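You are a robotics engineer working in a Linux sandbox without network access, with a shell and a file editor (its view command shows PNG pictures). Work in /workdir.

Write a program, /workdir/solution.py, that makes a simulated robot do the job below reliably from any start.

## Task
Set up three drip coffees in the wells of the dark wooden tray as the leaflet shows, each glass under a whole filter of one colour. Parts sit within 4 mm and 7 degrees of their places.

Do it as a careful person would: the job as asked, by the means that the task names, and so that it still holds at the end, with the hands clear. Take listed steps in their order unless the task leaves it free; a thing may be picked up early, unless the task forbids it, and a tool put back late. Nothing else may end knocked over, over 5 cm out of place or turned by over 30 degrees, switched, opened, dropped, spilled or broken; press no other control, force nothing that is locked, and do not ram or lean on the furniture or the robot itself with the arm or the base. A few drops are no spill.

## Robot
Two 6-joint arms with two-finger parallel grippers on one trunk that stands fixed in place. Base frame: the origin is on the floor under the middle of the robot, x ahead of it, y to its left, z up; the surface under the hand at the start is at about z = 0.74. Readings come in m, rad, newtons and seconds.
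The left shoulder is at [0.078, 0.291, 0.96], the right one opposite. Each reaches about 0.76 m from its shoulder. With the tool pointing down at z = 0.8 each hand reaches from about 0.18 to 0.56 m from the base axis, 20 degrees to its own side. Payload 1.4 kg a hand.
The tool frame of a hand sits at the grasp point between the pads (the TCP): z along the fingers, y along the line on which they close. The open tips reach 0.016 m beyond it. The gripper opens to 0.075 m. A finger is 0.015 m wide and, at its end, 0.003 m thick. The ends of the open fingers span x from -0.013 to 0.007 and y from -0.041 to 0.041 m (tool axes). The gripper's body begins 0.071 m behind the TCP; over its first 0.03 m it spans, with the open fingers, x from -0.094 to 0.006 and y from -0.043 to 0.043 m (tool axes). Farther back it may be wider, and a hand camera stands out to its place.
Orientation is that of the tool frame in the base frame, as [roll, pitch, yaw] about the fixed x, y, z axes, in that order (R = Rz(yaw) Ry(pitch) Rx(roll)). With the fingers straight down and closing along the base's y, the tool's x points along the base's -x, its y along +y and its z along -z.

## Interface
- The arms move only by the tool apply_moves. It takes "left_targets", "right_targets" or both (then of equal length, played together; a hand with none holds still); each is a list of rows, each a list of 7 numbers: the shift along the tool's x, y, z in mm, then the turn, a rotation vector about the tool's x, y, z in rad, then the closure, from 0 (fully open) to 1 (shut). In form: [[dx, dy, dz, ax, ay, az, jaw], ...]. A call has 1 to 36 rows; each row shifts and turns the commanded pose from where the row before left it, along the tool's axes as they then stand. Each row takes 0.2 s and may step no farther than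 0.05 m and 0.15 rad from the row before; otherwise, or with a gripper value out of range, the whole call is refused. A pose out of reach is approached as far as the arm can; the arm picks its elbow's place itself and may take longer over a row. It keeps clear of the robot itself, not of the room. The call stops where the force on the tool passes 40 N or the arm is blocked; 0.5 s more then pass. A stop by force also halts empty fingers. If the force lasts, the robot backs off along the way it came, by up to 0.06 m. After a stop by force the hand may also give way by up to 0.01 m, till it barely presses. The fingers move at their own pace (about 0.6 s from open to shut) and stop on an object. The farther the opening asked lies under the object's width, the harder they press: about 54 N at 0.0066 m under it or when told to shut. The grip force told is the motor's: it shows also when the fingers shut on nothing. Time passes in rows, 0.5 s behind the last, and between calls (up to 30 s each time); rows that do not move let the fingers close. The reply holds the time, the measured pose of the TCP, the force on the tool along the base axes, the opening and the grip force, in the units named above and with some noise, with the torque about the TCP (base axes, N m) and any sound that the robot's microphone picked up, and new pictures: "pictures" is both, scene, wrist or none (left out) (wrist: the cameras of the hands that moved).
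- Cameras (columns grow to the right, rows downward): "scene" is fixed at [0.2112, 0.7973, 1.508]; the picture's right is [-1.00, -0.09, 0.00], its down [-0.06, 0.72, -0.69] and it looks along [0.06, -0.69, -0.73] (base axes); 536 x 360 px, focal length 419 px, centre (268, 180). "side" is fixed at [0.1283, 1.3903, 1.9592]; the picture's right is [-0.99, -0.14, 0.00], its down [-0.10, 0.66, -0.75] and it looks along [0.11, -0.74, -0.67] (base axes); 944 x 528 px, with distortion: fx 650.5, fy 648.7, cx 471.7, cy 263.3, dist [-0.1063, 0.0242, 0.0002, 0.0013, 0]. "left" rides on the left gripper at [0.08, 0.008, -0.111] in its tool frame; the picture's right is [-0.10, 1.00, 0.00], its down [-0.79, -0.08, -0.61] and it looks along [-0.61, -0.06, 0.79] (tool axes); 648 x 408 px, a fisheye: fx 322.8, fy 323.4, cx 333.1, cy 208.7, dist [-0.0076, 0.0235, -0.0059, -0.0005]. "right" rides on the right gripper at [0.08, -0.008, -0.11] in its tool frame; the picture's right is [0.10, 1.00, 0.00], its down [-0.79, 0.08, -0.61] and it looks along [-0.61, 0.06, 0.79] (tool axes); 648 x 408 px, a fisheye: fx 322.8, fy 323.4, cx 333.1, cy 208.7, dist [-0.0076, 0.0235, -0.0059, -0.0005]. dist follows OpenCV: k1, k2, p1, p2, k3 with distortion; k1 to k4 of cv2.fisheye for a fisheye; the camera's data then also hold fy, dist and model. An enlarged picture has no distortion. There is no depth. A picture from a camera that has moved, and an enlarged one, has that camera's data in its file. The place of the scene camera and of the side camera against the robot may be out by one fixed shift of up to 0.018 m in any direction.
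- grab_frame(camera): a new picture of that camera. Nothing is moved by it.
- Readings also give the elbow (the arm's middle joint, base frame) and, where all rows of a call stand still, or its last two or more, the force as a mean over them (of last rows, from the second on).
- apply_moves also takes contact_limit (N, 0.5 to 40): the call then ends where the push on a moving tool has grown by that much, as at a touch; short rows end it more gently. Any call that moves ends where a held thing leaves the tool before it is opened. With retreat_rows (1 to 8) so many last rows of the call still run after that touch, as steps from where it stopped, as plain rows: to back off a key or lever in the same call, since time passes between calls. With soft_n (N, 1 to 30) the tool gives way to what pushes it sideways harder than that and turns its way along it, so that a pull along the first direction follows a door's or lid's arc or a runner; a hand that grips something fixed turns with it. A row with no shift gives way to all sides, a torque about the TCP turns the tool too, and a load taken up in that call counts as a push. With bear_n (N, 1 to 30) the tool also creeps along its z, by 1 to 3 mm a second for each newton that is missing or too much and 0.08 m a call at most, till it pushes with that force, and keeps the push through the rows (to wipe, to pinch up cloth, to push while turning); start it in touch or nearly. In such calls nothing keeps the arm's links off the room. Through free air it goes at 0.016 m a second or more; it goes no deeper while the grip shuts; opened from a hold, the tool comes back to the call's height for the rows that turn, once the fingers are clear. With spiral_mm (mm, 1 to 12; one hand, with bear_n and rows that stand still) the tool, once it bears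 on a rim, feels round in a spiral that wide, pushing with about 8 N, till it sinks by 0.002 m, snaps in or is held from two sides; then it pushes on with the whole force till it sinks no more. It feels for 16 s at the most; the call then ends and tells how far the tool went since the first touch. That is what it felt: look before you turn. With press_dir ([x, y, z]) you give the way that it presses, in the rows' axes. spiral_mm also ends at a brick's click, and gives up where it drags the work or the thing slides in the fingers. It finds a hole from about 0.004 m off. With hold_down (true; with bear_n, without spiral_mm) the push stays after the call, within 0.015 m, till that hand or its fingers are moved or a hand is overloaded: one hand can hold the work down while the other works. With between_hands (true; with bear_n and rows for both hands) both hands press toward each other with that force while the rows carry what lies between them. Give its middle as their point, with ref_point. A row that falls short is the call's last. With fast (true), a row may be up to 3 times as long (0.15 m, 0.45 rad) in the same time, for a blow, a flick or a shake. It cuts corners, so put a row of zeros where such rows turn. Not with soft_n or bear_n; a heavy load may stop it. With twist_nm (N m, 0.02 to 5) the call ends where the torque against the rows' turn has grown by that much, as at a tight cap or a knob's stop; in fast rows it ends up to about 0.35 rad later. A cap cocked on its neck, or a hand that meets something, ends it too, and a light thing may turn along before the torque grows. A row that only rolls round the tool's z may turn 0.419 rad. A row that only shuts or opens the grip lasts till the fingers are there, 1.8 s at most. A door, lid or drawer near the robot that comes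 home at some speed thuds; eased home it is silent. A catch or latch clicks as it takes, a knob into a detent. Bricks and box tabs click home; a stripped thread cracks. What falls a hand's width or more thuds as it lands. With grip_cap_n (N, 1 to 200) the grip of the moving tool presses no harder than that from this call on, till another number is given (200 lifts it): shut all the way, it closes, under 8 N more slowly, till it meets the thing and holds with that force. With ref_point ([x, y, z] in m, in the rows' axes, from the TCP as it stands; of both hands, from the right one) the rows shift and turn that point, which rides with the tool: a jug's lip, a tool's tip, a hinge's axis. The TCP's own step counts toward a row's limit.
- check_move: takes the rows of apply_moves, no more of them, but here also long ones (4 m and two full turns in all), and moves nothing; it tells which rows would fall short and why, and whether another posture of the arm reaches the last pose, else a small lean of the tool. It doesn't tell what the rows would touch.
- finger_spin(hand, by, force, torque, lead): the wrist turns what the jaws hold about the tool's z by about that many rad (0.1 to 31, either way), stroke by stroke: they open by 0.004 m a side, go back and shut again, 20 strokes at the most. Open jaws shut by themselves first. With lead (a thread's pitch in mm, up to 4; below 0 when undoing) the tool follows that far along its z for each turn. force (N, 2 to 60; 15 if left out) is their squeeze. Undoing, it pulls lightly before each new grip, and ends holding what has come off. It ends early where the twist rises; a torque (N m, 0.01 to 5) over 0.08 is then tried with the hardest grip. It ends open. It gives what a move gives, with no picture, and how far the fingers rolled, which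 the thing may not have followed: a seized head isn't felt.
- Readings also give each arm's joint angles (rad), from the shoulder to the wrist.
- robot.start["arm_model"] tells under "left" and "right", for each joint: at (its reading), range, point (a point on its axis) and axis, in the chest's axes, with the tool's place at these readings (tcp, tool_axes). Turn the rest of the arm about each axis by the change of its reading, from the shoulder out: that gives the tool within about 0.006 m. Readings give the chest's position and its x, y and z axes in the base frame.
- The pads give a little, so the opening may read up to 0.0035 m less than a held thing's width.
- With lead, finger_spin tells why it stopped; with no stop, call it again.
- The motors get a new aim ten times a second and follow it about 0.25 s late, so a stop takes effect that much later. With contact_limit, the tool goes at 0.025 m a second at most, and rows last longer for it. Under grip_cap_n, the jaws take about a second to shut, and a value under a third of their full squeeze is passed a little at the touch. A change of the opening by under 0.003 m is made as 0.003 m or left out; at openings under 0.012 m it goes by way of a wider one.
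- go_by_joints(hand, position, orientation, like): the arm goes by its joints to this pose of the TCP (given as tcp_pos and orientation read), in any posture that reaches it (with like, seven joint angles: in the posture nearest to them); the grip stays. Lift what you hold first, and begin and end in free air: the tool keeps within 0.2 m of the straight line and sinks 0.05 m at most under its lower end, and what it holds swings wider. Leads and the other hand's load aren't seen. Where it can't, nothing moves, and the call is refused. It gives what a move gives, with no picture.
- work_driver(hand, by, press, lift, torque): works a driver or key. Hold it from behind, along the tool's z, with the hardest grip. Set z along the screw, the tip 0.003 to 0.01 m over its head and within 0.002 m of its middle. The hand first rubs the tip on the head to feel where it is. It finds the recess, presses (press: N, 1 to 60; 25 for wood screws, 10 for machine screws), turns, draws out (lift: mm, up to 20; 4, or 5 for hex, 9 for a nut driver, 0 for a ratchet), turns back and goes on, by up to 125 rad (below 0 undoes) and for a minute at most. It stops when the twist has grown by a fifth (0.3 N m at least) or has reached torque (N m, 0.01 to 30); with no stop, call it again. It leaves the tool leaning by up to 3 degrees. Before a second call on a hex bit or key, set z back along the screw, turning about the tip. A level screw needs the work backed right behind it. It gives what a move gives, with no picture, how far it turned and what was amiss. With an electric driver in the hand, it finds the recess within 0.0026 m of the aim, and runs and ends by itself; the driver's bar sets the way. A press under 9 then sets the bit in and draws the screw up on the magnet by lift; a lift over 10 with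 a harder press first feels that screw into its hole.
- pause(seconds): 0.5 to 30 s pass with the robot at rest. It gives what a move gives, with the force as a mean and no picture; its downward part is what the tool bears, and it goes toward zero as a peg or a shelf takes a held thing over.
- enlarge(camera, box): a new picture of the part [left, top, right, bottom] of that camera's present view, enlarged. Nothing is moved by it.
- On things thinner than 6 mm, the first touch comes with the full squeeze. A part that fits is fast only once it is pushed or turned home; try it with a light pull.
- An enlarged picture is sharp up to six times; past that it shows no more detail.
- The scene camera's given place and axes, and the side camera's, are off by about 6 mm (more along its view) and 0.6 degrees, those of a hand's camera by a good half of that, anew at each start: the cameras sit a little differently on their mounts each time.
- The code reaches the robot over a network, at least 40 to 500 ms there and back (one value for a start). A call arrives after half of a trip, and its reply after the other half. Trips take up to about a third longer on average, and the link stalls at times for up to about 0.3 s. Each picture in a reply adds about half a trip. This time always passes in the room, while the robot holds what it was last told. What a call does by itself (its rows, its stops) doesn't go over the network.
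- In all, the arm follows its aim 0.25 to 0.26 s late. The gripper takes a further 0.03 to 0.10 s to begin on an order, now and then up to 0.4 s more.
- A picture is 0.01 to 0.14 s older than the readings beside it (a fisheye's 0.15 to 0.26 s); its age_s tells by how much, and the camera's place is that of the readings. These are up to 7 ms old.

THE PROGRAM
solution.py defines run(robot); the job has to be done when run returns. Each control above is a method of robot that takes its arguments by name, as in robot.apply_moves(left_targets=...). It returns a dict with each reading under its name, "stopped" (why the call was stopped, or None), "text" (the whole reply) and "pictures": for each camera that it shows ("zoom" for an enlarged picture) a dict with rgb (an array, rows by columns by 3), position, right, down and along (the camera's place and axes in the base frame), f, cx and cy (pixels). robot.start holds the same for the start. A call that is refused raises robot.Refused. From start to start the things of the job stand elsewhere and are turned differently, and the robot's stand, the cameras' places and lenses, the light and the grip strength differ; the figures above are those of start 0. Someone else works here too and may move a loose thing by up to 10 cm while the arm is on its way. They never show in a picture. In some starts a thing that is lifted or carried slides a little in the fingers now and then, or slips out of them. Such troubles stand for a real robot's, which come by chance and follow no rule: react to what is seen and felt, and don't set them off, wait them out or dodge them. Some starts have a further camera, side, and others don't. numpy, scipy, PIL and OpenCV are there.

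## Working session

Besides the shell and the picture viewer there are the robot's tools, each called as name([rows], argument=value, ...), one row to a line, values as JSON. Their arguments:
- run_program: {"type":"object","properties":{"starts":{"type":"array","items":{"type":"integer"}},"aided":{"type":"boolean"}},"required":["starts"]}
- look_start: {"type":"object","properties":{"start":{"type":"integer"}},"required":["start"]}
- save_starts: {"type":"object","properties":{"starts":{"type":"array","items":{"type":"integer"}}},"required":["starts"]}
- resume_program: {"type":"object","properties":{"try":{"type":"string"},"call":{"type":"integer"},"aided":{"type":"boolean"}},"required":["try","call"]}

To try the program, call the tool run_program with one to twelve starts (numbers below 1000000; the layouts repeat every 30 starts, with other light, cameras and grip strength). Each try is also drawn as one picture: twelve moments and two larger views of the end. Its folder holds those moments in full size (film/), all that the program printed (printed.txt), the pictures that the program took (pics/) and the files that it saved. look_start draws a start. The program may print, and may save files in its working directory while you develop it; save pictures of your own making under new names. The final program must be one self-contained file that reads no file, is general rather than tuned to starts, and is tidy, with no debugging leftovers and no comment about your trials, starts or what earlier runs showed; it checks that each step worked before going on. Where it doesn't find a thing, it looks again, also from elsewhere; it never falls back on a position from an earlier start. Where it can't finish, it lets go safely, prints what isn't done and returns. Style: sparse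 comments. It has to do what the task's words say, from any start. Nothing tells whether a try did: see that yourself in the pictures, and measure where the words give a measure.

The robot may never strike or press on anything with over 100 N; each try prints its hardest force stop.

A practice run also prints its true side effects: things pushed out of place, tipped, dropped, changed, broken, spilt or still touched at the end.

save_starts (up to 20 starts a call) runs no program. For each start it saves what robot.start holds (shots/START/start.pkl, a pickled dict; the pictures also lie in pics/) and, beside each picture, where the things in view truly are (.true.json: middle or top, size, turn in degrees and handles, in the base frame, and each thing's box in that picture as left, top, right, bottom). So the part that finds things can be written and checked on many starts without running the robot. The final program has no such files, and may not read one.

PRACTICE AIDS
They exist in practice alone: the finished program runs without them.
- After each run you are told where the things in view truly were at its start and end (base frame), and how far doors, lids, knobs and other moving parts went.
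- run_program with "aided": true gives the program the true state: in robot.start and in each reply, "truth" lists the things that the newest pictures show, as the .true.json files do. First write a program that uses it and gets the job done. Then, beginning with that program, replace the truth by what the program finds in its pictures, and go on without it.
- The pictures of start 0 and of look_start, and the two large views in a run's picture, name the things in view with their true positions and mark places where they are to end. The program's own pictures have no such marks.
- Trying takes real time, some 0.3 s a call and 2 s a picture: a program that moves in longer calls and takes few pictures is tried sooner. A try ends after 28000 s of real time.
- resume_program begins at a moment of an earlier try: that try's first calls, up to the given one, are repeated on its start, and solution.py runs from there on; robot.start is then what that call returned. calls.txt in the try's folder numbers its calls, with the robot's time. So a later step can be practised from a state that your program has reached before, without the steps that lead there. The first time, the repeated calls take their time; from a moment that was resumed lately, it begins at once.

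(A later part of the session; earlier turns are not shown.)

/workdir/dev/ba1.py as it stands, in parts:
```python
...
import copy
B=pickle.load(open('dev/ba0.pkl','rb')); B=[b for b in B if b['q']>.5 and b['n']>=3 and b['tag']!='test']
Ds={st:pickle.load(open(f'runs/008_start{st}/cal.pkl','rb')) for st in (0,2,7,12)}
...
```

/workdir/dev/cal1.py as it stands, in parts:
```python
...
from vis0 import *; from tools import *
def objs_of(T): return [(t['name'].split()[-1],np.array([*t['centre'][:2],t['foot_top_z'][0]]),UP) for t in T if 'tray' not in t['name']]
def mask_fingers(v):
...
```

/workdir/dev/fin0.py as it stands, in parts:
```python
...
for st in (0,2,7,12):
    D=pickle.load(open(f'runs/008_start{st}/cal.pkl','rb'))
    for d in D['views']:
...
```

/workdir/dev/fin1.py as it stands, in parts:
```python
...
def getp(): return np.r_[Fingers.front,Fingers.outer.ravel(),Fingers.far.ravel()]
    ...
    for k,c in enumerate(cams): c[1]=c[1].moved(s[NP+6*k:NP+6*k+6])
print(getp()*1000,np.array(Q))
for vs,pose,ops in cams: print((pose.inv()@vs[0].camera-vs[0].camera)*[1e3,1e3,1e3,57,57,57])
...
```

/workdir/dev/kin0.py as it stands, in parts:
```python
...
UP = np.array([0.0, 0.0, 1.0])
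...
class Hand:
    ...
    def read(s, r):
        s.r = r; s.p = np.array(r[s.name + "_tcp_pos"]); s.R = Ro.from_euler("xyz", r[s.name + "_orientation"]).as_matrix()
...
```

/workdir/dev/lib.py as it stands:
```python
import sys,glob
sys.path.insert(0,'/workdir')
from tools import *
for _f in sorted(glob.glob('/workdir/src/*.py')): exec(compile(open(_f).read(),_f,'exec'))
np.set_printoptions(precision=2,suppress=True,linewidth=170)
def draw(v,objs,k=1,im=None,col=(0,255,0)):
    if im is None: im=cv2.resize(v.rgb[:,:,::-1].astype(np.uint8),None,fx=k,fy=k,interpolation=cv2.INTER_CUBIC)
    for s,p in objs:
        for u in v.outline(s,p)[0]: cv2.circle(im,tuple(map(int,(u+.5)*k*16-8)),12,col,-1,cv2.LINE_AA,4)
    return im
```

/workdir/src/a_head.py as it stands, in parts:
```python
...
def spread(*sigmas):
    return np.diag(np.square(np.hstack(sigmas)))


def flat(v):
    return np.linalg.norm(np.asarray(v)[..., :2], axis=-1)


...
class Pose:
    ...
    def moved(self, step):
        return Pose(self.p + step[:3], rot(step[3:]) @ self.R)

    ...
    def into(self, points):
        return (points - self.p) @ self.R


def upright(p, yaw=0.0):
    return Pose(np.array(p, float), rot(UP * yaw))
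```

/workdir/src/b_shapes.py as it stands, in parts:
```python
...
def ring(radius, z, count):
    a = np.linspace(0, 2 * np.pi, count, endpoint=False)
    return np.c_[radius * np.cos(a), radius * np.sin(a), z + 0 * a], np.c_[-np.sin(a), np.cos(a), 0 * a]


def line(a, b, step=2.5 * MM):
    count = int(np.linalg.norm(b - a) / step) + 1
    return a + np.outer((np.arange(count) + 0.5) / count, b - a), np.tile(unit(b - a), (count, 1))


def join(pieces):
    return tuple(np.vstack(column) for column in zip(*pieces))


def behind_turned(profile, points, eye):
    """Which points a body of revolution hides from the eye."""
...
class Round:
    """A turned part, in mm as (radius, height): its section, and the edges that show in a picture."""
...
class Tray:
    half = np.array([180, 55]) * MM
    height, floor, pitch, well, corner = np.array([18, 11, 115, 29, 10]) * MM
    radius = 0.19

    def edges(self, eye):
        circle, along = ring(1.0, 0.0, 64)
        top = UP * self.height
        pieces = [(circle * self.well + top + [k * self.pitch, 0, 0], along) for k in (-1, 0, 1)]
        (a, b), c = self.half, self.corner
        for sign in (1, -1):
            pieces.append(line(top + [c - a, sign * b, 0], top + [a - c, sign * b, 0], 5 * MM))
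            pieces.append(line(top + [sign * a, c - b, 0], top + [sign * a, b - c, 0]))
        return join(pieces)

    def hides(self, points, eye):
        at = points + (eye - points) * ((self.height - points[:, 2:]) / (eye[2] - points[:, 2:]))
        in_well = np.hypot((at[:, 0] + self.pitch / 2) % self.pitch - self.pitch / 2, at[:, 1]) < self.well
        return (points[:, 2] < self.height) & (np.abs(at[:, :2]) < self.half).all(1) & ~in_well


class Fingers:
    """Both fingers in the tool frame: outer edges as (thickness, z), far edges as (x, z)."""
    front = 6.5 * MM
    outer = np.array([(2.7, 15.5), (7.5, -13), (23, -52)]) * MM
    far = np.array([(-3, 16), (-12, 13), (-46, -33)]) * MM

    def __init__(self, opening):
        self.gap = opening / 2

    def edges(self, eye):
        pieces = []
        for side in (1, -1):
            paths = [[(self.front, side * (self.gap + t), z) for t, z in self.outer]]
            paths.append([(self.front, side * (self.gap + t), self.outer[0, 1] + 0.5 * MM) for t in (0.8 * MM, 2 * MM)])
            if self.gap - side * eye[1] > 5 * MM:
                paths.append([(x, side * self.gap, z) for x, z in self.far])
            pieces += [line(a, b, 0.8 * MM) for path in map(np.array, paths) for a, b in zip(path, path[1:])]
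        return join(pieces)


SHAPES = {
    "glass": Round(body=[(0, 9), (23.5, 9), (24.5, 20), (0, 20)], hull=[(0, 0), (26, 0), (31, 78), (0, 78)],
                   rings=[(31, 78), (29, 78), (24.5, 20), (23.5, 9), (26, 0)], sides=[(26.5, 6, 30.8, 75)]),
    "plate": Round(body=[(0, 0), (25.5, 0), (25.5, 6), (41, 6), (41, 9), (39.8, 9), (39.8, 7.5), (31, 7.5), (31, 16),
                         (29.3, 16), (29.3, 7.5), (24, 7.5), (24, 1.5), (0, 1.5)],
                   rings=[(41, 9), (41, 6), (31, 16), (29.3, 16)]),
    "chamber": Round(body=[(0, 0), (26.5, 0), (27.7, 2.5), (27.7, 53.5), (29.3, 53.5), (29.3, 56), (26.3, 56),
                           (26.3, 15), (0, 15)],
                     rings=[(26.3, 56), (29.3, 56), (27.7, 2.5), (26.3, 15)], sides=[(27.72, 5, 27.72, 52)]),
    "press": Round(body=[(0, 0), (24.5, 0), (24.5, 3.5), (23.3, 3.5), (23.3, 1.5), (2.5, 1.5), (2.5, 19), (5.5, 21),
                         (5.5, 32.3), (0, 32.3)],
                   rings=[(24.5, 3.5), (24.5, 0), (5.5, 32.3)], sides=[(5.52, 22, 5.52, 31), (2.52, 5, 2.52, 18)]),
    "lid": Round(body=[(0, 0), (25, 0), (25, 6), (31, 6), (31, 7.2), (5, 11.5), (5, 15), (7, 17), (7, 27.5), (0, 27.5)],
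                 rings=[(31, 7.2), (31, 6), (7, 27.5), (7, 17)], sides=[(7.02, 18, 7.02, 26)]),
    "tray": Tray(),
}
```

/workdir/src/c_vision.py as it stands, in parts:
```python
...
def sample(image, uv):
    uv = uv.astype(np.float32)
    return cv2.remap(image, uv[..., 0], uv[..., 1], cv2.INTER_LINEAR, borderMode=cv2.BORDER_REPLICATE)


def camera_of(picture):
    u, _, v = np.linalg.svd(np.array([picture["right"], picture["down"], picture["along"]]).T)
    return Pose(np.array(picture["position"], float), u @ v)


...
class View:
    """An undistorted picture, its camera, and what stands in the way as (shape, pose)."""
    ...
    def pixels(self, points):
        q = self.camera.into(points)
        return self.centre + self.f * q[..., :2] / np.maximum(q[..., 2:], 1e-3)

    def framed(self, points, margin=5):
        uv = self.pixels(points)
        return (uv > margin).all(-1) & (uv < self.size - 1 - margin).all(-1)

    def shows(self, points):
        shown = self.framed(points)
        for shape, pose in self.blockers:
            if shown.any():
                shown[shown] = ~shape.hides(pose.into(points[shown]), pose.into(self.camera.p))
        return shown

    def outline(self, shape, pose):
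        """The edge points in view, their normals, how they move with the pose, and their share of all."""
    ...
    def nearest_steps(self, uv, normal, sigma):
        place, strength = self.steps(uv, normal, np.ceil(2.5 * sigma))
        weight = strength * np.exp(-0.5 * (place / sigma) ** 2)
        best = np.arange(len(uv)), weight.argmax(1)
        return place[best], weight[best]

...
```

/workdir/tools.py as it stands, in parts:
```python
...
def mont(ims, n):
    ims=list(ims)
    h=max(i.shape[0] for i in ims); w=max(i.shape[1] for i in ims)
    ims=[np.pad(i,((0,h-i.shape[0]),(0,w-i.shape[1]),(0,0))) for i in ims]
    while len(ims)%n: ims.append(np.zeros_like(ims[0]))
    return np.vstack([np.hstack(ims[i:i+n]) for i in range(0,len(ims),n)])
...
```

View /workdir/v/b.png

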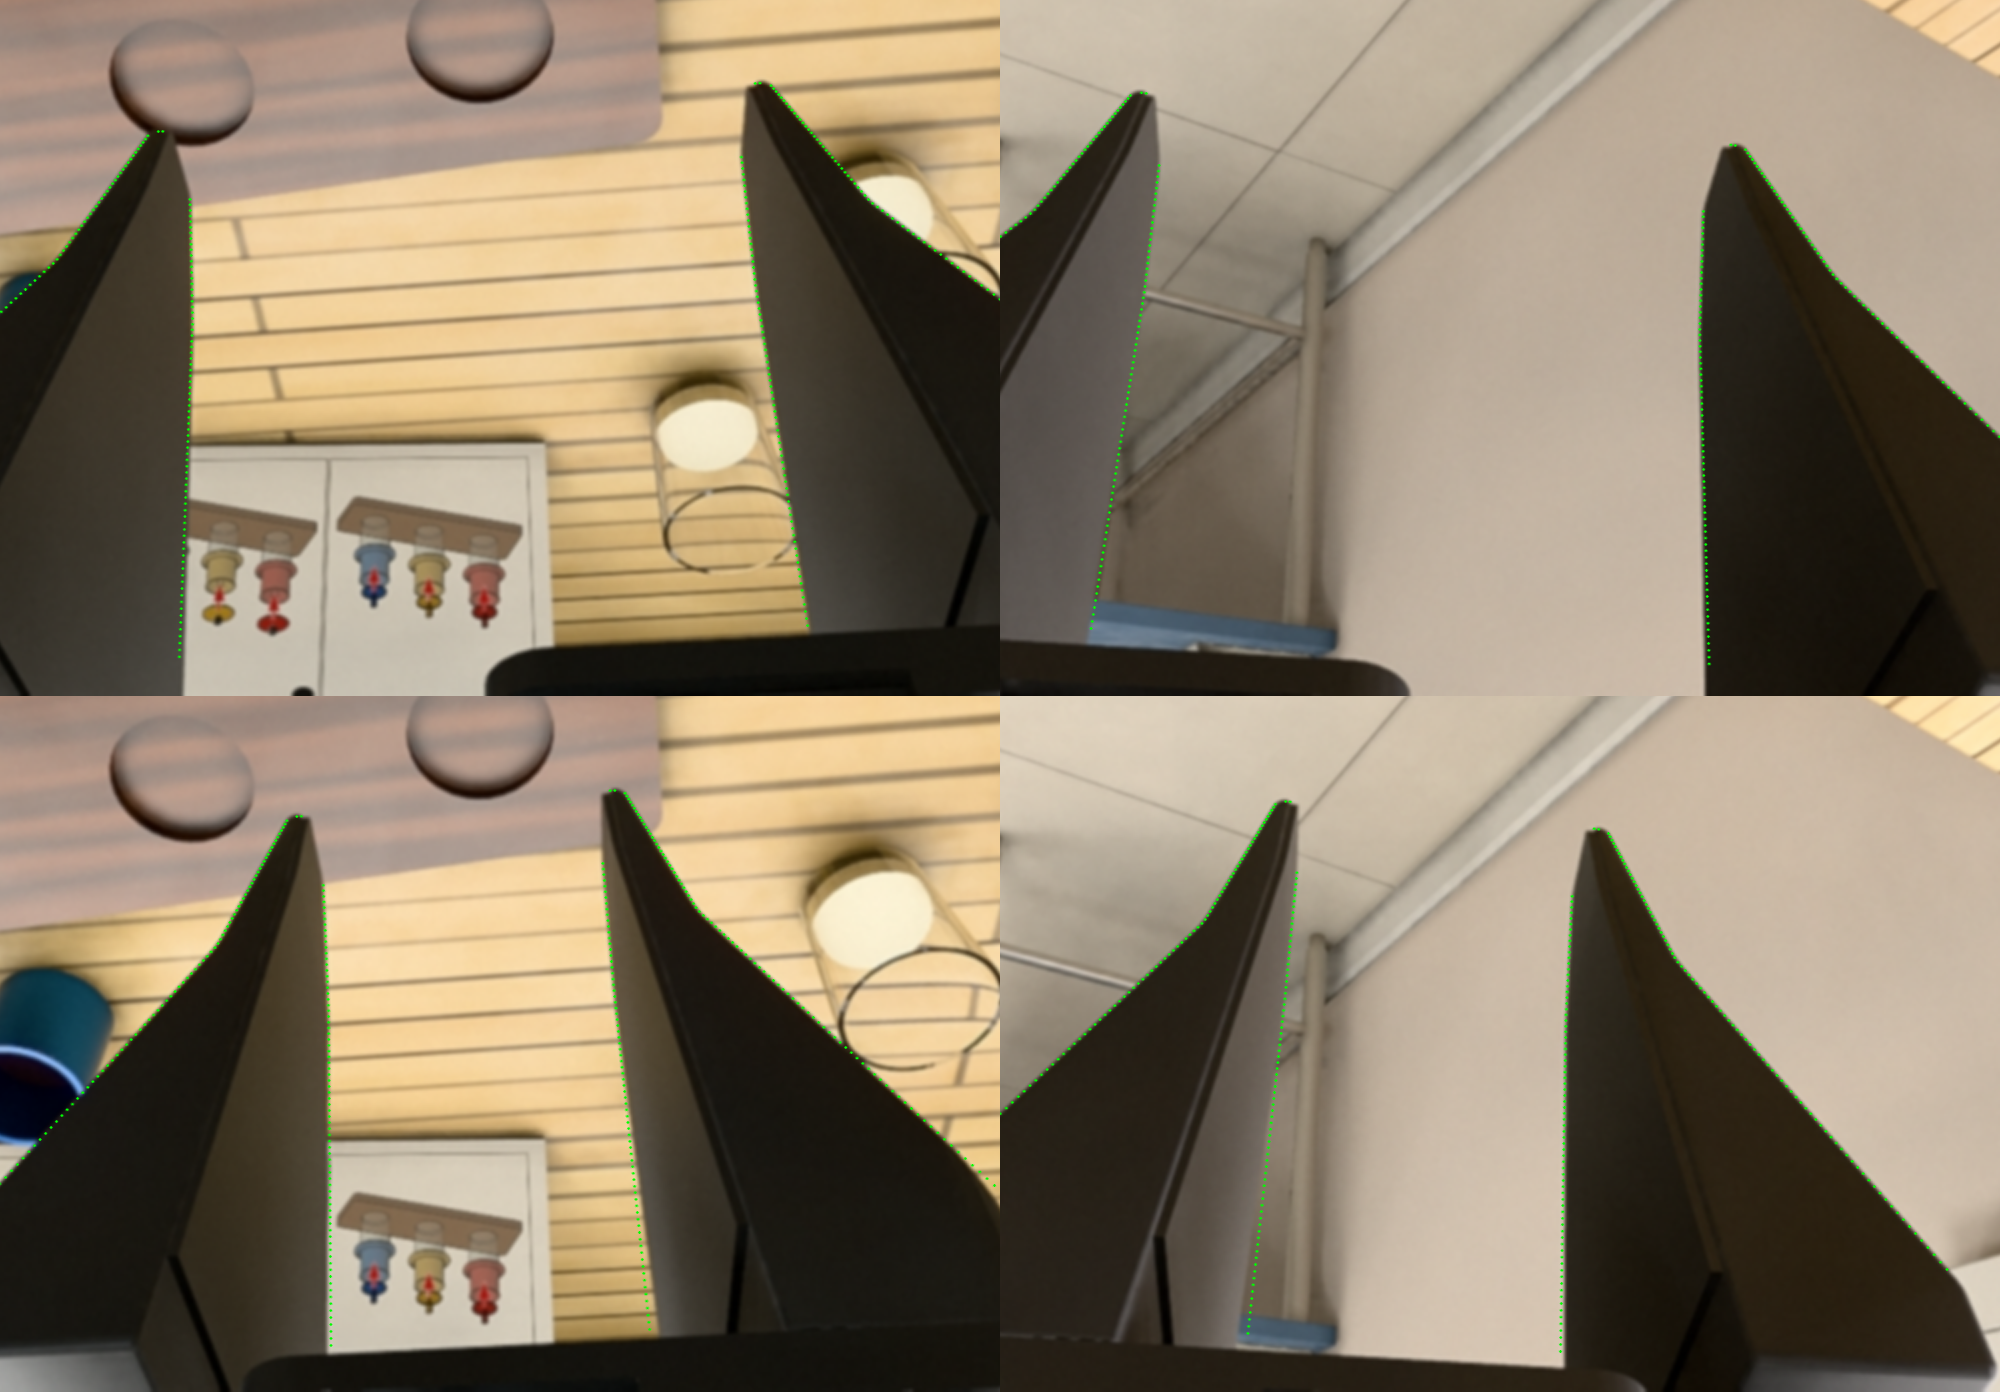

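```bash
cd /workdir && python3 - <<'EOF'
import re
s=open('src/b_shapes.py').read()
a=s.index('class Fingers'); b=s.index('SHAPES =')
s=s[:a]+'''class Fingers:
    """Both fingers in the tool frame; y is counted outward from the pad."""
    outer = np.array([(6.5, 0.6, 16), (6.5, 2.0, 16), (6.5, 2.9, 15), (6.5, 7.6, -11.1), (6.5, 22.5, -47)]) * MM
    inner = np.array([(6.0, 0, 16), (-4.1, 0, 16), (-15.9, 0, 3.3), (-42, 0.5, -30)]) * MM

    def __init__(self, opening):
        self.gap = np.array([0, opening / 2, 0])

    def edges(self, eye):
        pieces = []
        for side in (1, -1):
            faces_eye = self.gap[1] - side * eye[1] > 8 * MM
            for path in (self.outer, self.inner) if faces_eye else (self.outer,):
                path = (path + self.gap) * [1, side, 1]
                pieces += [line(a, b, 0.8 * MM) for a, b in zip(path, path[1:])]
        return join(pieces)


'''+s[b:]
open('src/b_shapes.py','w').write(s)
s=open('dev/fin1.py').read()
s=re.sub(r'def getp.*?NP=len\(x0\)','''def getp(): return np.r_[Fingers.outer.ravel(),Fingers.inner.ravel()]
def setp(x): Fingers.outer=x[:15].reshape(-1,3); Fingers.inner=x[15:].reshape(-1,3)
x0=getp(); sp=np.r_[.05,.01,.05, .05,.01,.05, .3,1,.01, 2,2,3, 3,3,.01, .01,.5,1, 2,.5,1, 3,1,3, 5,3,.01]*MM; NP=len(x0)''',s,flags=re.S)
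s=s.replace('print(getp()*1000,','print(getp().reshape(-1,3)*1000,')
open('dev/fin1.py','w').write(s)
EOF
python3 dev/fin1.py
```

```text
[[  6.47   0.6   15.98]
 [  6.52   2.    16.01]
 [  6.66   2.9   15.  ]
 [  6.79   7.6  -11.61]
 [  7.01  22.26 -47.  ]
 [  6.     0.15  16.  ]
 [ -4.13   0.04  15.73]
 [-16.74   0.07   1.97]
 [-45.46   1.96 -30.  ]] [0.93 0.93 0.96 0.83 0.78 0.95 0.95 0.94 0.95 0.88 0.88 0.96 0.94 0.93 0.91 0.87 0.85 0.94 0.96 0.95 0.93 0.87 0.82 0.94]
[-1.38 -1.7   2.    0.25  0.17 -0.1 ]
[ 7.21 -0.51 -6.75 -0.2   0.07 -0.09]
[-1.43  3.75 -2.61 -0.23 -0.24 -0.27]
[ 1.35  1.02  2.04 -0.11 -0.1  -0.31]
[-3.16 -1.28 -2.64 -0.12  0.15  0.12]
[ 1.99 -1.58 -0.91  0.3  -0.08 -0.  ]
[ 2.64  0.27  2.38 -0.05  0.08  0.08]
[ 1.15  1.15 -3.56 -0.08 -0.01  0.08]
```

```bash
cd /workdir && python3 - <<'EOF'
s=open('src/b_shapes.py').read()
import re
s=re.sub(r'    outer = .*\n    inner = .*\n','''    outer = np.array([(6.5, 0.6, 16), (6.5, 2.0, 16), (6.65, 2.9, 15), (6.8, 7.6, -11.6), (7.0, 22.25, -47)]) * MM
    inner = np.array([(6.0, 0.15, 16), (-4.15, 0.05, 15.75), (-16.75, 0.05, 2), (-45.45, 1.95, -30)]) * MM
''',s)
s=s.replace('''                pieces += [line(a, b, 0.8 * MM) for a, b in zip(path, path[1:])]
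        return join(pieces)
''','''                pieces += [line(a, b, 0.8 * MM) for a, b in zip(path, path[1:])]
        return join(pieces)

    def hides(self, points, eye):
        ray, margin = points - eye, 1.2 * MM
        t = (self.outer[0, 0] - eye[0]) / ray[:, 0]
        _, y, z = (eye + ray * t[:, None]).T
        out, crosses = np.abs(y) - self.gap[1], (t > 0) & (t < 1)
        thick = np.interp(z, np.array([-55, -11.6, 16]) * MM, np.array([26, 7.6, 2.9]) * MM)
        hit = crosses & ((z < -58 * MM) | (z < 16 * MM + margin) & (out > -margin) & (out < thick + margin))
        for side in (1, -1):
            t = (side * (self.gap[1] - margin) - eye[1]) / (ray[:, 1] + 1e-9)
            x, _, z = (eye + ray * t[:, None]).T
            hit |= (t > 0) & (t < 1) & (z < 16 * MM + margin) & (x < 7 * MM) & (x > 0.87 * z - 20 * MM)
        return hit
''')
open('src/b_shapes.py','w').write(s)
EOF
cat > dev/ba2.py <<'EOF'
from lib import *
B=pickle.load(open('dev/ba0.pkl','rb')); B=[b for b in B if b['q']>.55 and b['n']>=3 and b['tag']!='test']
Ds={st:pickle.load(open(f'runs/008_start{st}/cal.pkl','rb')) for st in (0,2,7,12)}
mount={}
for st,D in Ds.items():
    for d in D['views']:
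        if d['tag']=='finger' and d['op']>.07:
            v=View(d['pic'],Pose(d['p'],d['R']).inv()@camera_of(d['pic'])); f=v.fit(Fingers(d['op']),upright([0,0,0]),spread([.004]*3,[.007]*3))
            mount[st,d['hand']]=f.pose.inv()@v.camera; print(st,d['hand'],'%.2f'%f.quality,(mount[st,d['hand']]-v.camera)*[1e3,1e3,1e3,57,57,57])
names=[]; idx={}
def add(k,n,val,sd):
    idx[k]=slice(len(X0),len(X0)+n); X0.extend(val); SD.extend(sd)
X0=[];SD=[]
for k in KINDS:
    s=SHAPES[k]
    for i,r in enumerate(s.rings): add((k,'r',i),2,r,[.001,.001 if not (k=='chamber' and i==3) else .01])
    for i,r in enumerate(s.sides): add((k,'s',i),2,[0,0],[.001,.001])
add('tray',5,[.18,.055,.018,.115,.029],[.002]*5); add('trayz',1,[0],[.002]); NS=len(X0)
objs={}
for st,D in Ds.items():
    objs[st]=[]
    for j,t in enumerate(D['truth']):
        k=t['name'].split()[-1]; add((st,j),3,[*t['centre'][:2],np.radians(t['yaw']) if k=='tray' else 0],[.0003,.0003,.005]); objs[st].append((k,j,t['foot_top_z'][0]))
X0=np.array(X0);SD=np.array(SD);X=X0.copy();N=len(X)
for b in B: b['cam']=Pose(b['p'],b['R'])
def pieces(k,eye):
    s=SHAPES[k]
    if k=='tray':
        a,b_,h,pitch,well=X[idx['tray']]; c,al=ring(1.,0.,64); i0=idx['tray'].start
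        for m in (-1,0,1): yield 'well',c*well+[m*pitch,0,h+X[idx['trayz']][0]],al,{i0+2:UP,i0+3:np.array([m,0,0]),i0+4:c,i0+5:UP}
        for sg in (1,-1):
            yield ('long',*line(np.array([-.168,sg*b_,h]),np.array([.168,sg*b_,h]),.005),{i0+1:np.array([0,sg,0]),i0+2:UP})
            yield ('short',*line(np.array([sg*a,-.043,h]),np.array([sg*a,.043,h])),{i0:np.array([sg,0,0]),i0+2:UP})
        return
    for i,(r,z) in enumerate(s.rings):
        n=max(16,int(r*2400)); P,T=ring(r,z,n); ok=~behind_turned(s.body,P,eye); sl=idx[k,'r',i]; c=ring(1.,0.,n)[0][ok]
        yield ('r',i),c*X[sl][0]+UP*X[sl][1],T[ok],{sl.start:c,sl.start+1:UP}
    for i,(r0,z0,r1,z1) in enumerate(s.sides):
        cs=(r0+(r1-r0)/(z1-z0)*(eye[2]-z0))/flat(eye); sl=idx[k,'s',i]
        for sg in (1,-1) if abs(cs)<.95 else ():
            a=np.arctan2(eye[1],eye[0])+sg*np.arccos(cs); o=np.array([np.cos(a),np.sin(a),0]); P,T=line(o*r0+UP*z0,o*r1+UP*z1); ok=~behind_turned(s.body,P,eye); u=((P[:,2]-z0)/(z1-z0))[ok,None]
            yield ('s',i),P[ok]+o*((1-u)*X[sl][0]+u*X[sl][1]),T[ok],{sl.start:o*(1-u),sl.start+1:o*u}
class Raw:
    def __init__(s,P,T): s.P,s.T=P,T
    def edges(s,eye): return s.P,s.T
import collections
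for sig in (3,2,1.3,1,1):
    H=np.diag(1/SD**2); g=(X0-X)/SD**2; keep=[]; stat=collections.defaultdict(list)
    for b in B:
        d=Ds[b['st']]['views'][b['i']]; v=View(d['pic'],b['cam']); O=objs[b['st']]
        poses=[upright([*X[idx[b['st'],j]][:2],z],X[idx[b['st'],j]][2]) for k,j,z in O]; Js=[];ds=[];ws=[]
        for (k,j,z),pose in zip(O,poses):
            if (k!='tray' and not v.framed(pose.p[None],-40)[0]) or v.f/np.linalg.norm(pose.p-v.camera.p)<800: continue
            v.blockers=[(Fingers(d['op']),v.camera@mount[b['st'],d['hand']].inv())]+[(SHAPES[o[0]],p) for o,p in zip(O,poses) if p is not pose and o[0]!='tray' and np.linalg.norm(p.p-pose.p)<(.3 if k=='tray' else .16)]
            for tag,P,T,dP in pieces(k,pose.into(v.camera.p)):
                if len(P)==0: continue
                ok=v.shows(pose.out(P))
                if ok.sum()<2: continue
                bl,v.blockers=v.blockers,[]; uv,n,M,_=v.outline(Raw(P[ok],T[ok]),pose); v.blockers=bl
                dd,w=v.nearest_steps(uv,n,sig); J=np.zeros((len(uv),N+6))
                for i,e in dP.items(): J[:,i]=((np.broadcast_to(e,P.shape)[ok]@pose.R.T)*M[:,:3]).sum(1)
                J[:,idx[b['st'],j]]=M[:,[0,1,5]]*[1,1,k=='tray']; J[:,N:N+3]=-M[:,:3]; J[:,N+3:]=-np.cross(pose.out(P[ok])-v.camera.p,M[:,:3])
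                sc=v.f/np.linalg.norm(pose.p-v.camera.p)/1500
                Js.append(J); ds.append(dd); ws.append(w*sc**2); stat[k,tag].append((w.mean(),np.sqrt((w*dd**2).sum()/(w.sum()+1e-9))))
        if not Js: continue
        J=np.vstack(Js);dd=np.concatenate(ds);w=np.concatenate(ws)/sig**2/4; Hh=J.T@(J*w[:,None]); gg=J.T@(w*dd); Ci=np.linalg.inv(Hh[N:,N:]+np.eye(6)*1e2)
        H+=Hh[:N,:N]-Hh[:N,N:]@Ci@Hh[N:,:N]; g+=gg[:N]-Hh[:N,N:]@Ci@gg[N:]; keep.append((b,Ci,gg[N:],Hh[N:,:N]))
    s=np.linalg.solve(H,g); X+=s
    for b,Ci,gg,Hc in keep: b['cam']=b['cam'].moved(Ci@(gg-Hc@s))
sd=np.sqrt(np.diag(np.linalg.inv(H)))
for k,sl in idx.items():
    if sl.start<NS: print(k,X0[sl]*1e3,'->',X[sl]*1e3,'+-',sd[sl]*1e3,np.mean(stat.get((k[0],k[1:]),[(0,0)]),0))
for t in ('well','long','short'): print(t,np.mean(stat['tray',t],0))
print('pos dev',np.std((X-X0)[NS:].reshape(-1,3)[:,:2])*1e3)
pickle.dump((B,mount,{k:X[sl] for k,sl in idx.items()}),open('dev/ba2.pkl','wb'))
EOF
time python3 dev/ba2.py
```

```text
0 left 0.94 [-1.49 -1.67  1.93  0.26  0.21 -0.07]
0 right 0.84 [ 7.22 -0.3  -6.84 -0.14  0.06 -0.04]
2 left 0.96 [-1.53  4.22 -2.55 -0.13 -0.19 -0.13]
2 right 0.88 [ 1.3   0.81  1.93 -0.13 -0.08 -0.39]
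7 left 0.93 [-3.24 -1.1  -2.67 -0.08  0.19  0.17]
7 right 0.87 [ 2.   -1.42 -0.84  0.33 -0.09  0.04]
12 left 0.96 [2.55 0.6  2.44 0.02 0.1  0.2 ]
12 right 0.88 [ 1.09  1.2  -3.49 -0.07 -0.01  0.08]
('glass', 'r', 0) [31. 78.] -> [30.3  77.14] +- [0.03 0.24] [0.76 0.46]
('glass', 'r', 1) [29. 78.] -> [28.34 77.27] +- [0.03 0.24] [0.75 0.45]
('glass', 'r', 2) [24.5 20. ] -> [24.63 20.06] +- [0.04 0.24] [0.59 0.6 ]
('glass', 'r', 3) [23.5  9. ] -> [24.01  8.98] +- [0.11 0.27] [0.63 0.62]
('glass', 'r', 4) [26.  0.] -> [25.88  2.4 ] +- [0.06 0.25] [0.51 0.75]
('glass', 's', 0) [0. 0.] -> [-0.18 -0.68] +- [0.06 0.06] [0.58 0.5 ]
('plate', 'r', 0) [41.  9.] -> [41.02  8.32] +- [0.03 0.26] [0.74 0.5 ]
('plate', 'r', 1) [41.  6.] -> [40.78  7.62] +- [0.06 0.27] [0.77 0.55]
('plate', 'r', 2) [31. 16.] -> [31.06 14.46] +- [0.03 0.26] [0.71 0.62]
('plate', 'r', 3) [29.3 16. ] -> [30.69 14.95] +- [0.04 0.26] [0.7  0.61]
('chamber', 'r', 0) [26.3 56. ] -> [26.53 56.2 ] +- [0.02 0.24] [0.92 0.29]
('chamber', 'r', 1) [29.3 56. ] -> [29.51 56.08] +- [0.02 0.24] [0.8  0.36]
('chamber', 'r', 2) [27.7  2.5] -> [27.55  1.94] +- [0.04 0.25] [0.9  0.28]
('chamber', 'r', 3) [26.3 15. ] -> [27.9  12.66] +- [0.11 0.32] [0.27 0.88]
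('chamber', 's', 0) [0. 0.] -> [-0.21 -0.2 ] +- [0.04 0.06] [0.82 0.36]
('press', 'r', 0) [24.5  3.5] -> [24.58  3.55] +- [0.02 0.24] [0.8  0.46]
('press', 'r', 1) [24.5  0. ] -> [24.05  0.82] +- [0.05 0.25] [0.8  0.51]
('press', 'r', 2) [ 5.5 32.3] -> [ 5.53 32.59] +- [0.04 0.24] [0.75 0.49]
('press', 's', 0) [0. 0.] -> [0.3  0.28] +- [0.09 0.09] [0.81 0.42]
('press', 's', 1) [0. 0.] -> [0.31 0.41] +- [0.08 0.11] [0.8  0.44]
('lid', 'r', 0) [31.   7.2] -> [31.14  7.16] +- [0.03 0.24] [0.81 0.35]
('lid', 'r', 1) [31.  6.] -> [30.83  6.28] +- [0.06 0.25] [0.89 0.31]
('lid', 'r', 2) [ 7.  27.5] -> [ 6.93 27.4 ] +- [0.05 0.25] [0.75 0.55]
('lid', 'r', 3) [ 7. 17.] -> [ 7.19 16.77] +- [0.1  0.29] [0.79 0.51]
('lid', 's', 0) [0. 0.] -> [0.26 0.32] +- [0.09 0.09] [0.94 0.24]
tray [180.  55.  18. 115.  29.] -> [180.11  55.13  17.94 115.04  27.29] +- [0.06 0.03 0.24 0.05 0.02] [0. 0.]
trayz [0.] -> [-0.09] +- [0.04] [0. 0.]
well [0.71 0.2 ]
long [0.81 0.25]
short [0.8 0.2]
pos dev 0.2356753556011525
real	0m27.904s
user	0m54.383s
sys	0m0.475s
```

```bash
cd /workdir && cat > dev/ba3.py <<'EOF'
from lib import *
B,mount,X=pickle.load(open('dev/ba2.pkl','rb'))
Ds={st:pickle.load(open(f'runs/008_start{st}/cal.pkl','rb')) for st in (0,2,7,12)}
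rng={'plate':(20,45,-2,20),'glass':(20,35,-3,25),'glassT':(25,35,70,83),'well':(22,32,6,22),'chamber':(20,32,5,25)}
ims=[]
for name,(r0,r1,z0,z1) in rng.items():
    k={'glassT':'glass','well':'tray'}.get(name,name); rr,zz=np.meshgrid(np.arange(r0,r1,.1),np.arange(z1,z0,-.1)); acc=np.zeros(rr.shape+(3,)); cnt=np.zeros(3)
    for b in B:
        D=Ds[b['st']]; d=D['views'][b['i']]
        if d['pic']['f']<500: continue
        v=View(d['pic'],b['cam']); im=d['pic']['rgb'].astype(np.float32)@TONES.T; im=cv2.GaussianBlur(im,(0,0),.6); gx=cv2.Sobel(im,-1,1,0)/8; gy=cv2.Sobel(im,-1,0,1)/8; g=np.sqrt((gx**2+gy**2).sum(2))/v.light; g=g/(g+.06)
        v.blockers=[(Fingers(d['op']),v.camera@mount[b['st'],d['hand']].inv())]
        for j,t in enumerate(D['truth']):
            if t['name'].split()[-1]!=k: continue
            x=X[b['st'],j]; pose=upright([*x[:2],t['foot_top_z'][0]],x[2])
            for c in ([pose.p] if k!='tray' else [pose.out(np.array([m*.115,0,0])) for m in (-1,0,1)]):
                if v.f/np.linalg.norm(c-v.camera.p)<(1900 if k!='tray' else 1500): continue
                e=v.camera.p-c; a0=np.arctan2(e[1],e[0])
                for a in np.arange(0,2*np.pi,.2):
                    P=c+np.dstack([rr*np.cos(a+a0),rr*np.sin(a+a0),zz])*MM
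                    if not v.shows(P[::40,::30].reshape(-1,3)).all(): continue
                    sec=0 if np.cos(a)>.5 else 2 if np.cos(a)<-.5 else 1
                    acc[...,sec]+=sample(g,v.pixels(P)); cnt[sec]+=1
    acc/=cnt; acc=(acc-acc.min((0,1)))/np.ptp(acc,axis=(0,1)); K=3
    im=cv2.resize((acc*255).astype(np.uint8),None,fx=K,fy=K)
    for r in range(r0,r1,1): cv2.line(im,((r-r0)*10*K,0),((r-r0)*10*K,8 if r%5 else 2000),(255,255,255)); 
    for r in range(r0,r1,5): cv2.putText(im,str(r),((r-r0)*10*K+2,22),0,.5,(255,255,255))
    for z in range(z0,z1,1): cv2.line(im,(0,(z1-z)*10*K),(8 if z%5 else 2000,(z1-z)*10*K),(255,255,255)); z%5==0 and cv2.putText(im,str(z),(10,(z1-z)*10*K-2),0,.5,(255,255,255))
    ims.append(im); print(name,cnt)
h=max(i.shape[0] for i in ims); cv2.imwrite('v/b.png',np.hstack([np.pad(i,((0,h-i.shape[0]),(0,10),(0,0))) for i in ims]))
EOF
time python3 dev/ba3.py
```

```text
plate [12. 27. 30.]
glass [11. 17. 20.]
glassT [29. 69. 75.]
well [375. 381. 357.]
chamber [101. 130. 150.]
real	0m10.145s
user	0m9.897s
sys	0m0.372s
```

View /workdir/v/b.png

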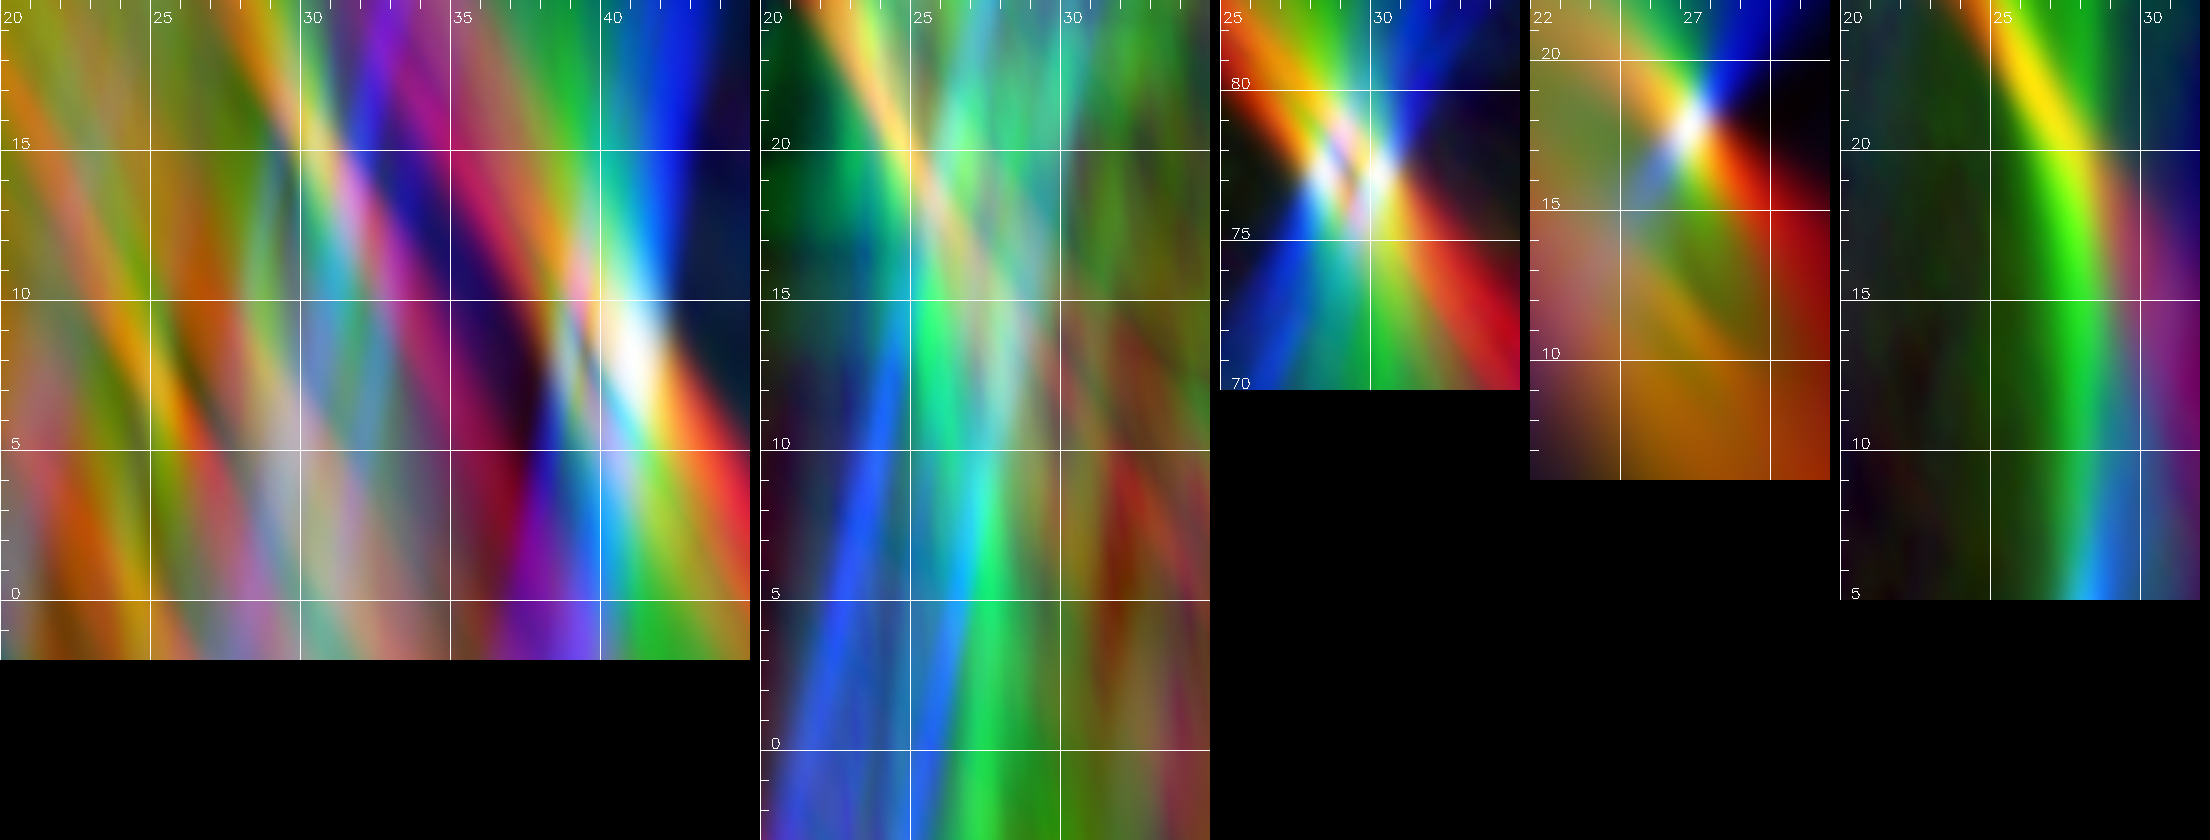

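```bash
cd /workdir && python3 - <<'EOF'
s=open('src/b_shapes.py').read()
a=s.index('SHAPES =')
s=s[:a]+'''SHAPES = {
    "glass": Round(body=[(0, 9), (24, 9), (24.6, 20), (0, 20)], hull=[(0, 0), (26, 0), (30.8, 78), (0, 78)],
                   rings=[(30.3, 77.2), (28.35, 77.2), (24.6, 20), (24, 9), (25.9, 2.4)],
                   sides=[(26.3, 6, 30.1, 75)]),
    "plate": Round(body=[(0, 0), (25.5, 0), (25.5, 6), (40.7, 6), (41, 8.3), (39.5, 8.3), (39.5, 7.5), (32, 7.5),
                         (32, 16), (30, 16), (29, 7.5), (24, 7.5), (24, 1.5), (0, 1.5)],
                   rings=[(41, 8.3), (32, 16), (30, 16)]),
    "chamber": Round(body=[(0, 0), (26, 0), (27.5, 2), (27.5, 53.5), (29.5, 53.5), (29.5, 56), (26.5, 56),
                           (26.5, 22), (0, 22)],
                     rings=[(26.5, 56), (29.5, 56), (27.5, 2)], sides=[(27.52, 5, 27.52, 52)]),
    "press": Round(body=[(0, 0), (24, 0.7), (24.55, 3.5), (23.3, 3.5), (23.3, 1.5), (2.8, 1.5), (2.8, 19), (5.7, 21),
                         (5.55, 32.5), (0, 32.5)],
                   rings=[(24.55, 3.5), (24, 0.7), (5.55, 32.5)], sides=[(5.75, 22, 5.75, 31), (2.85, 5, 2.85, 18)]),
    "lid": Round(body=[(0, 0), (25, 0), (25, 6.2), (30.85, 6.2), (31.1, 7.1), (5, 11.5), (5, 15), (7.2, 16.7),
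                       (6.95, 27.4), (0, 27.4)],
                 rings=[(31.1, 7.1), (30.85, 6.2), (6.95, 27.4), (7.2, 16.7)], sides=[(7.25, 18, 7.25, 26)]),
    "tray": Tray(),
}
'''
s=s.replace("np.array([18, 11, 115, 29, 10])","np.array([18, 12, 115, 27.3, 12])")
open('src/b_shapes.py','w').write(s)
EOF
sed -i 's/\[.18,.055,.018,.115,.029\]/[.18,.055,.018,.115,.0273]/' dev/ba2.py; python3 dev/ba2.py | tail -n 30 | grep -v "^[0-9]"
```

```text
('glass', 'r', 0) [30.3 77.2] -> [30.3  77.13] +- [0.03 0.24] [0.76 0.45]
('glass', 'r', 1) [28.35 77.2 ] -> [28.34 77.26] +- [0.03 0.24] [0.75 0.45]
('glass', 'r', 2) [24.6 20. ] -> [24.64 20.14] +- [0.04 0.25] [0.58 0.61]
('glass', 'r', 3) [24.  9.] -> [24.19  9.24] +- [0.11 0.27] [0.64 0.59]
('glass', 'r', 4) [25.9  2.4] -> [25.92  2.67] +- [0.06 0.26] [0.52 0.74]
('glass', 's', 0) [0. 0.] -> [0.   0.03] +- [0.06 0.06] [0.58 0.51]
('plate', 'r', 0) [41.   8.3] -> [41.   8.7] +- [0.04 0.27] [0.72 0.53]
('plate', 'r', 1) [32. 16.] -> [31.13 14.77] +- [0.03 0.27] [0.74 0.58]
('plate', 'r', 2) [30. 16.] -> [30.97 14.89] +- [0.03 0.27] [0.73 0.6 ]
('chamber', 'r', 0) [26.5 56. ] -> [26.53 56.29] +- [0.02 0.24] [0.92 0.29]
('chamber', 'r', 1) [29.5 56. ] -> [29.51 56.18] +- [0.02 0.24] [0.8  0.36]
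('chamber', 'r', 2) [27.5  2. ] -> [27.55  2.02] +- [0.04 0.25] [0.9  0.28]
('chamber', 's', 0) [0. 0.] -> [-0.02  0.  ] +- [0.04 0.06] [0.82 0.36]
('press', 'r', 0) [24.55  3.5 ] -> [24.58  3.68] +- [0.02 0.24] [0.8  0.45]
('press', 'r', 1) [24.   0.7] -> [23.69  0.55] +- [0.07 0.26] [0.81 0.49]
('press', 'r', 2) [ 5.55 32.5 ] -> [ 5.53 32.7 ] +- [0.04 0.25] [0.76 0.48]
('press', 's', 0) [0. 0.] -> [0.08 0.05] +- [0.09 0.09] [0.8  0.43]
('press', 's', 1) [0. 0.] -> [-0.02  0.09] +- [0.08 0.11] [0.8  0.43]
('lid', 'r', 0) [31.1  7.1] -> [31.14  7.19] +- [0.03 0.25] [0.82 0.34]
('lid', 'r', 1) [30.85  6.2 ] -> [30.89  6.63] +- [0.1  0.27] [0.91 0.3 ]
('lid', 'r', 2) [ 6.95 27.4 ] -> [ 6.93 27.43] +- [0.05 0.25] [0.74 0.55]
('lid', 'r', 3) [ 7.2 16.7] -> [ 7.17 16.72] +- [0.09 0.28] [0.8  0.53]
('lid', 's', 0) [0. 0.] -> [0.03 0.09] +- [0.09 0.09] [0.94 0.24]
tray [180.   55.   18.  115.   27.3] -> [180.11  55.14  18.03 115.04  27.29] +- [0.06 0.03 0.24 0.05 0.02] [0. 0.]
trayz [0.] -> [-0.09] +- [0.04] [0. 0.]
well [0.71 0.2 ]
long [0.81 0.25]
short [0.81 0.19]
pos dev 0.22810134469129137
```

```bash
cd /workdir && python3 -c "
from tools import *
D=pickle.load(open('runs/007_start5/obj.pkl','rb'))
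a=D[11]['pic']['rgb'][100:370,220:510,::-1]; a=cv2.resize(a,None,fx=3.5,fy=3.5,interpolation=cv2.INTER_CUBIC)
b=np.vstack([cv2.resize(D[i]['pic']['rgb'][:,:,::-1],None,fx=1.3,fy=1.3,interpolation=cv2.INTER_CUBIC) for i in (14,17)])
cv2.imwrite('v/b.png',mont([a,b],2)[:,:1750])
"
```

```text
(no output)
```

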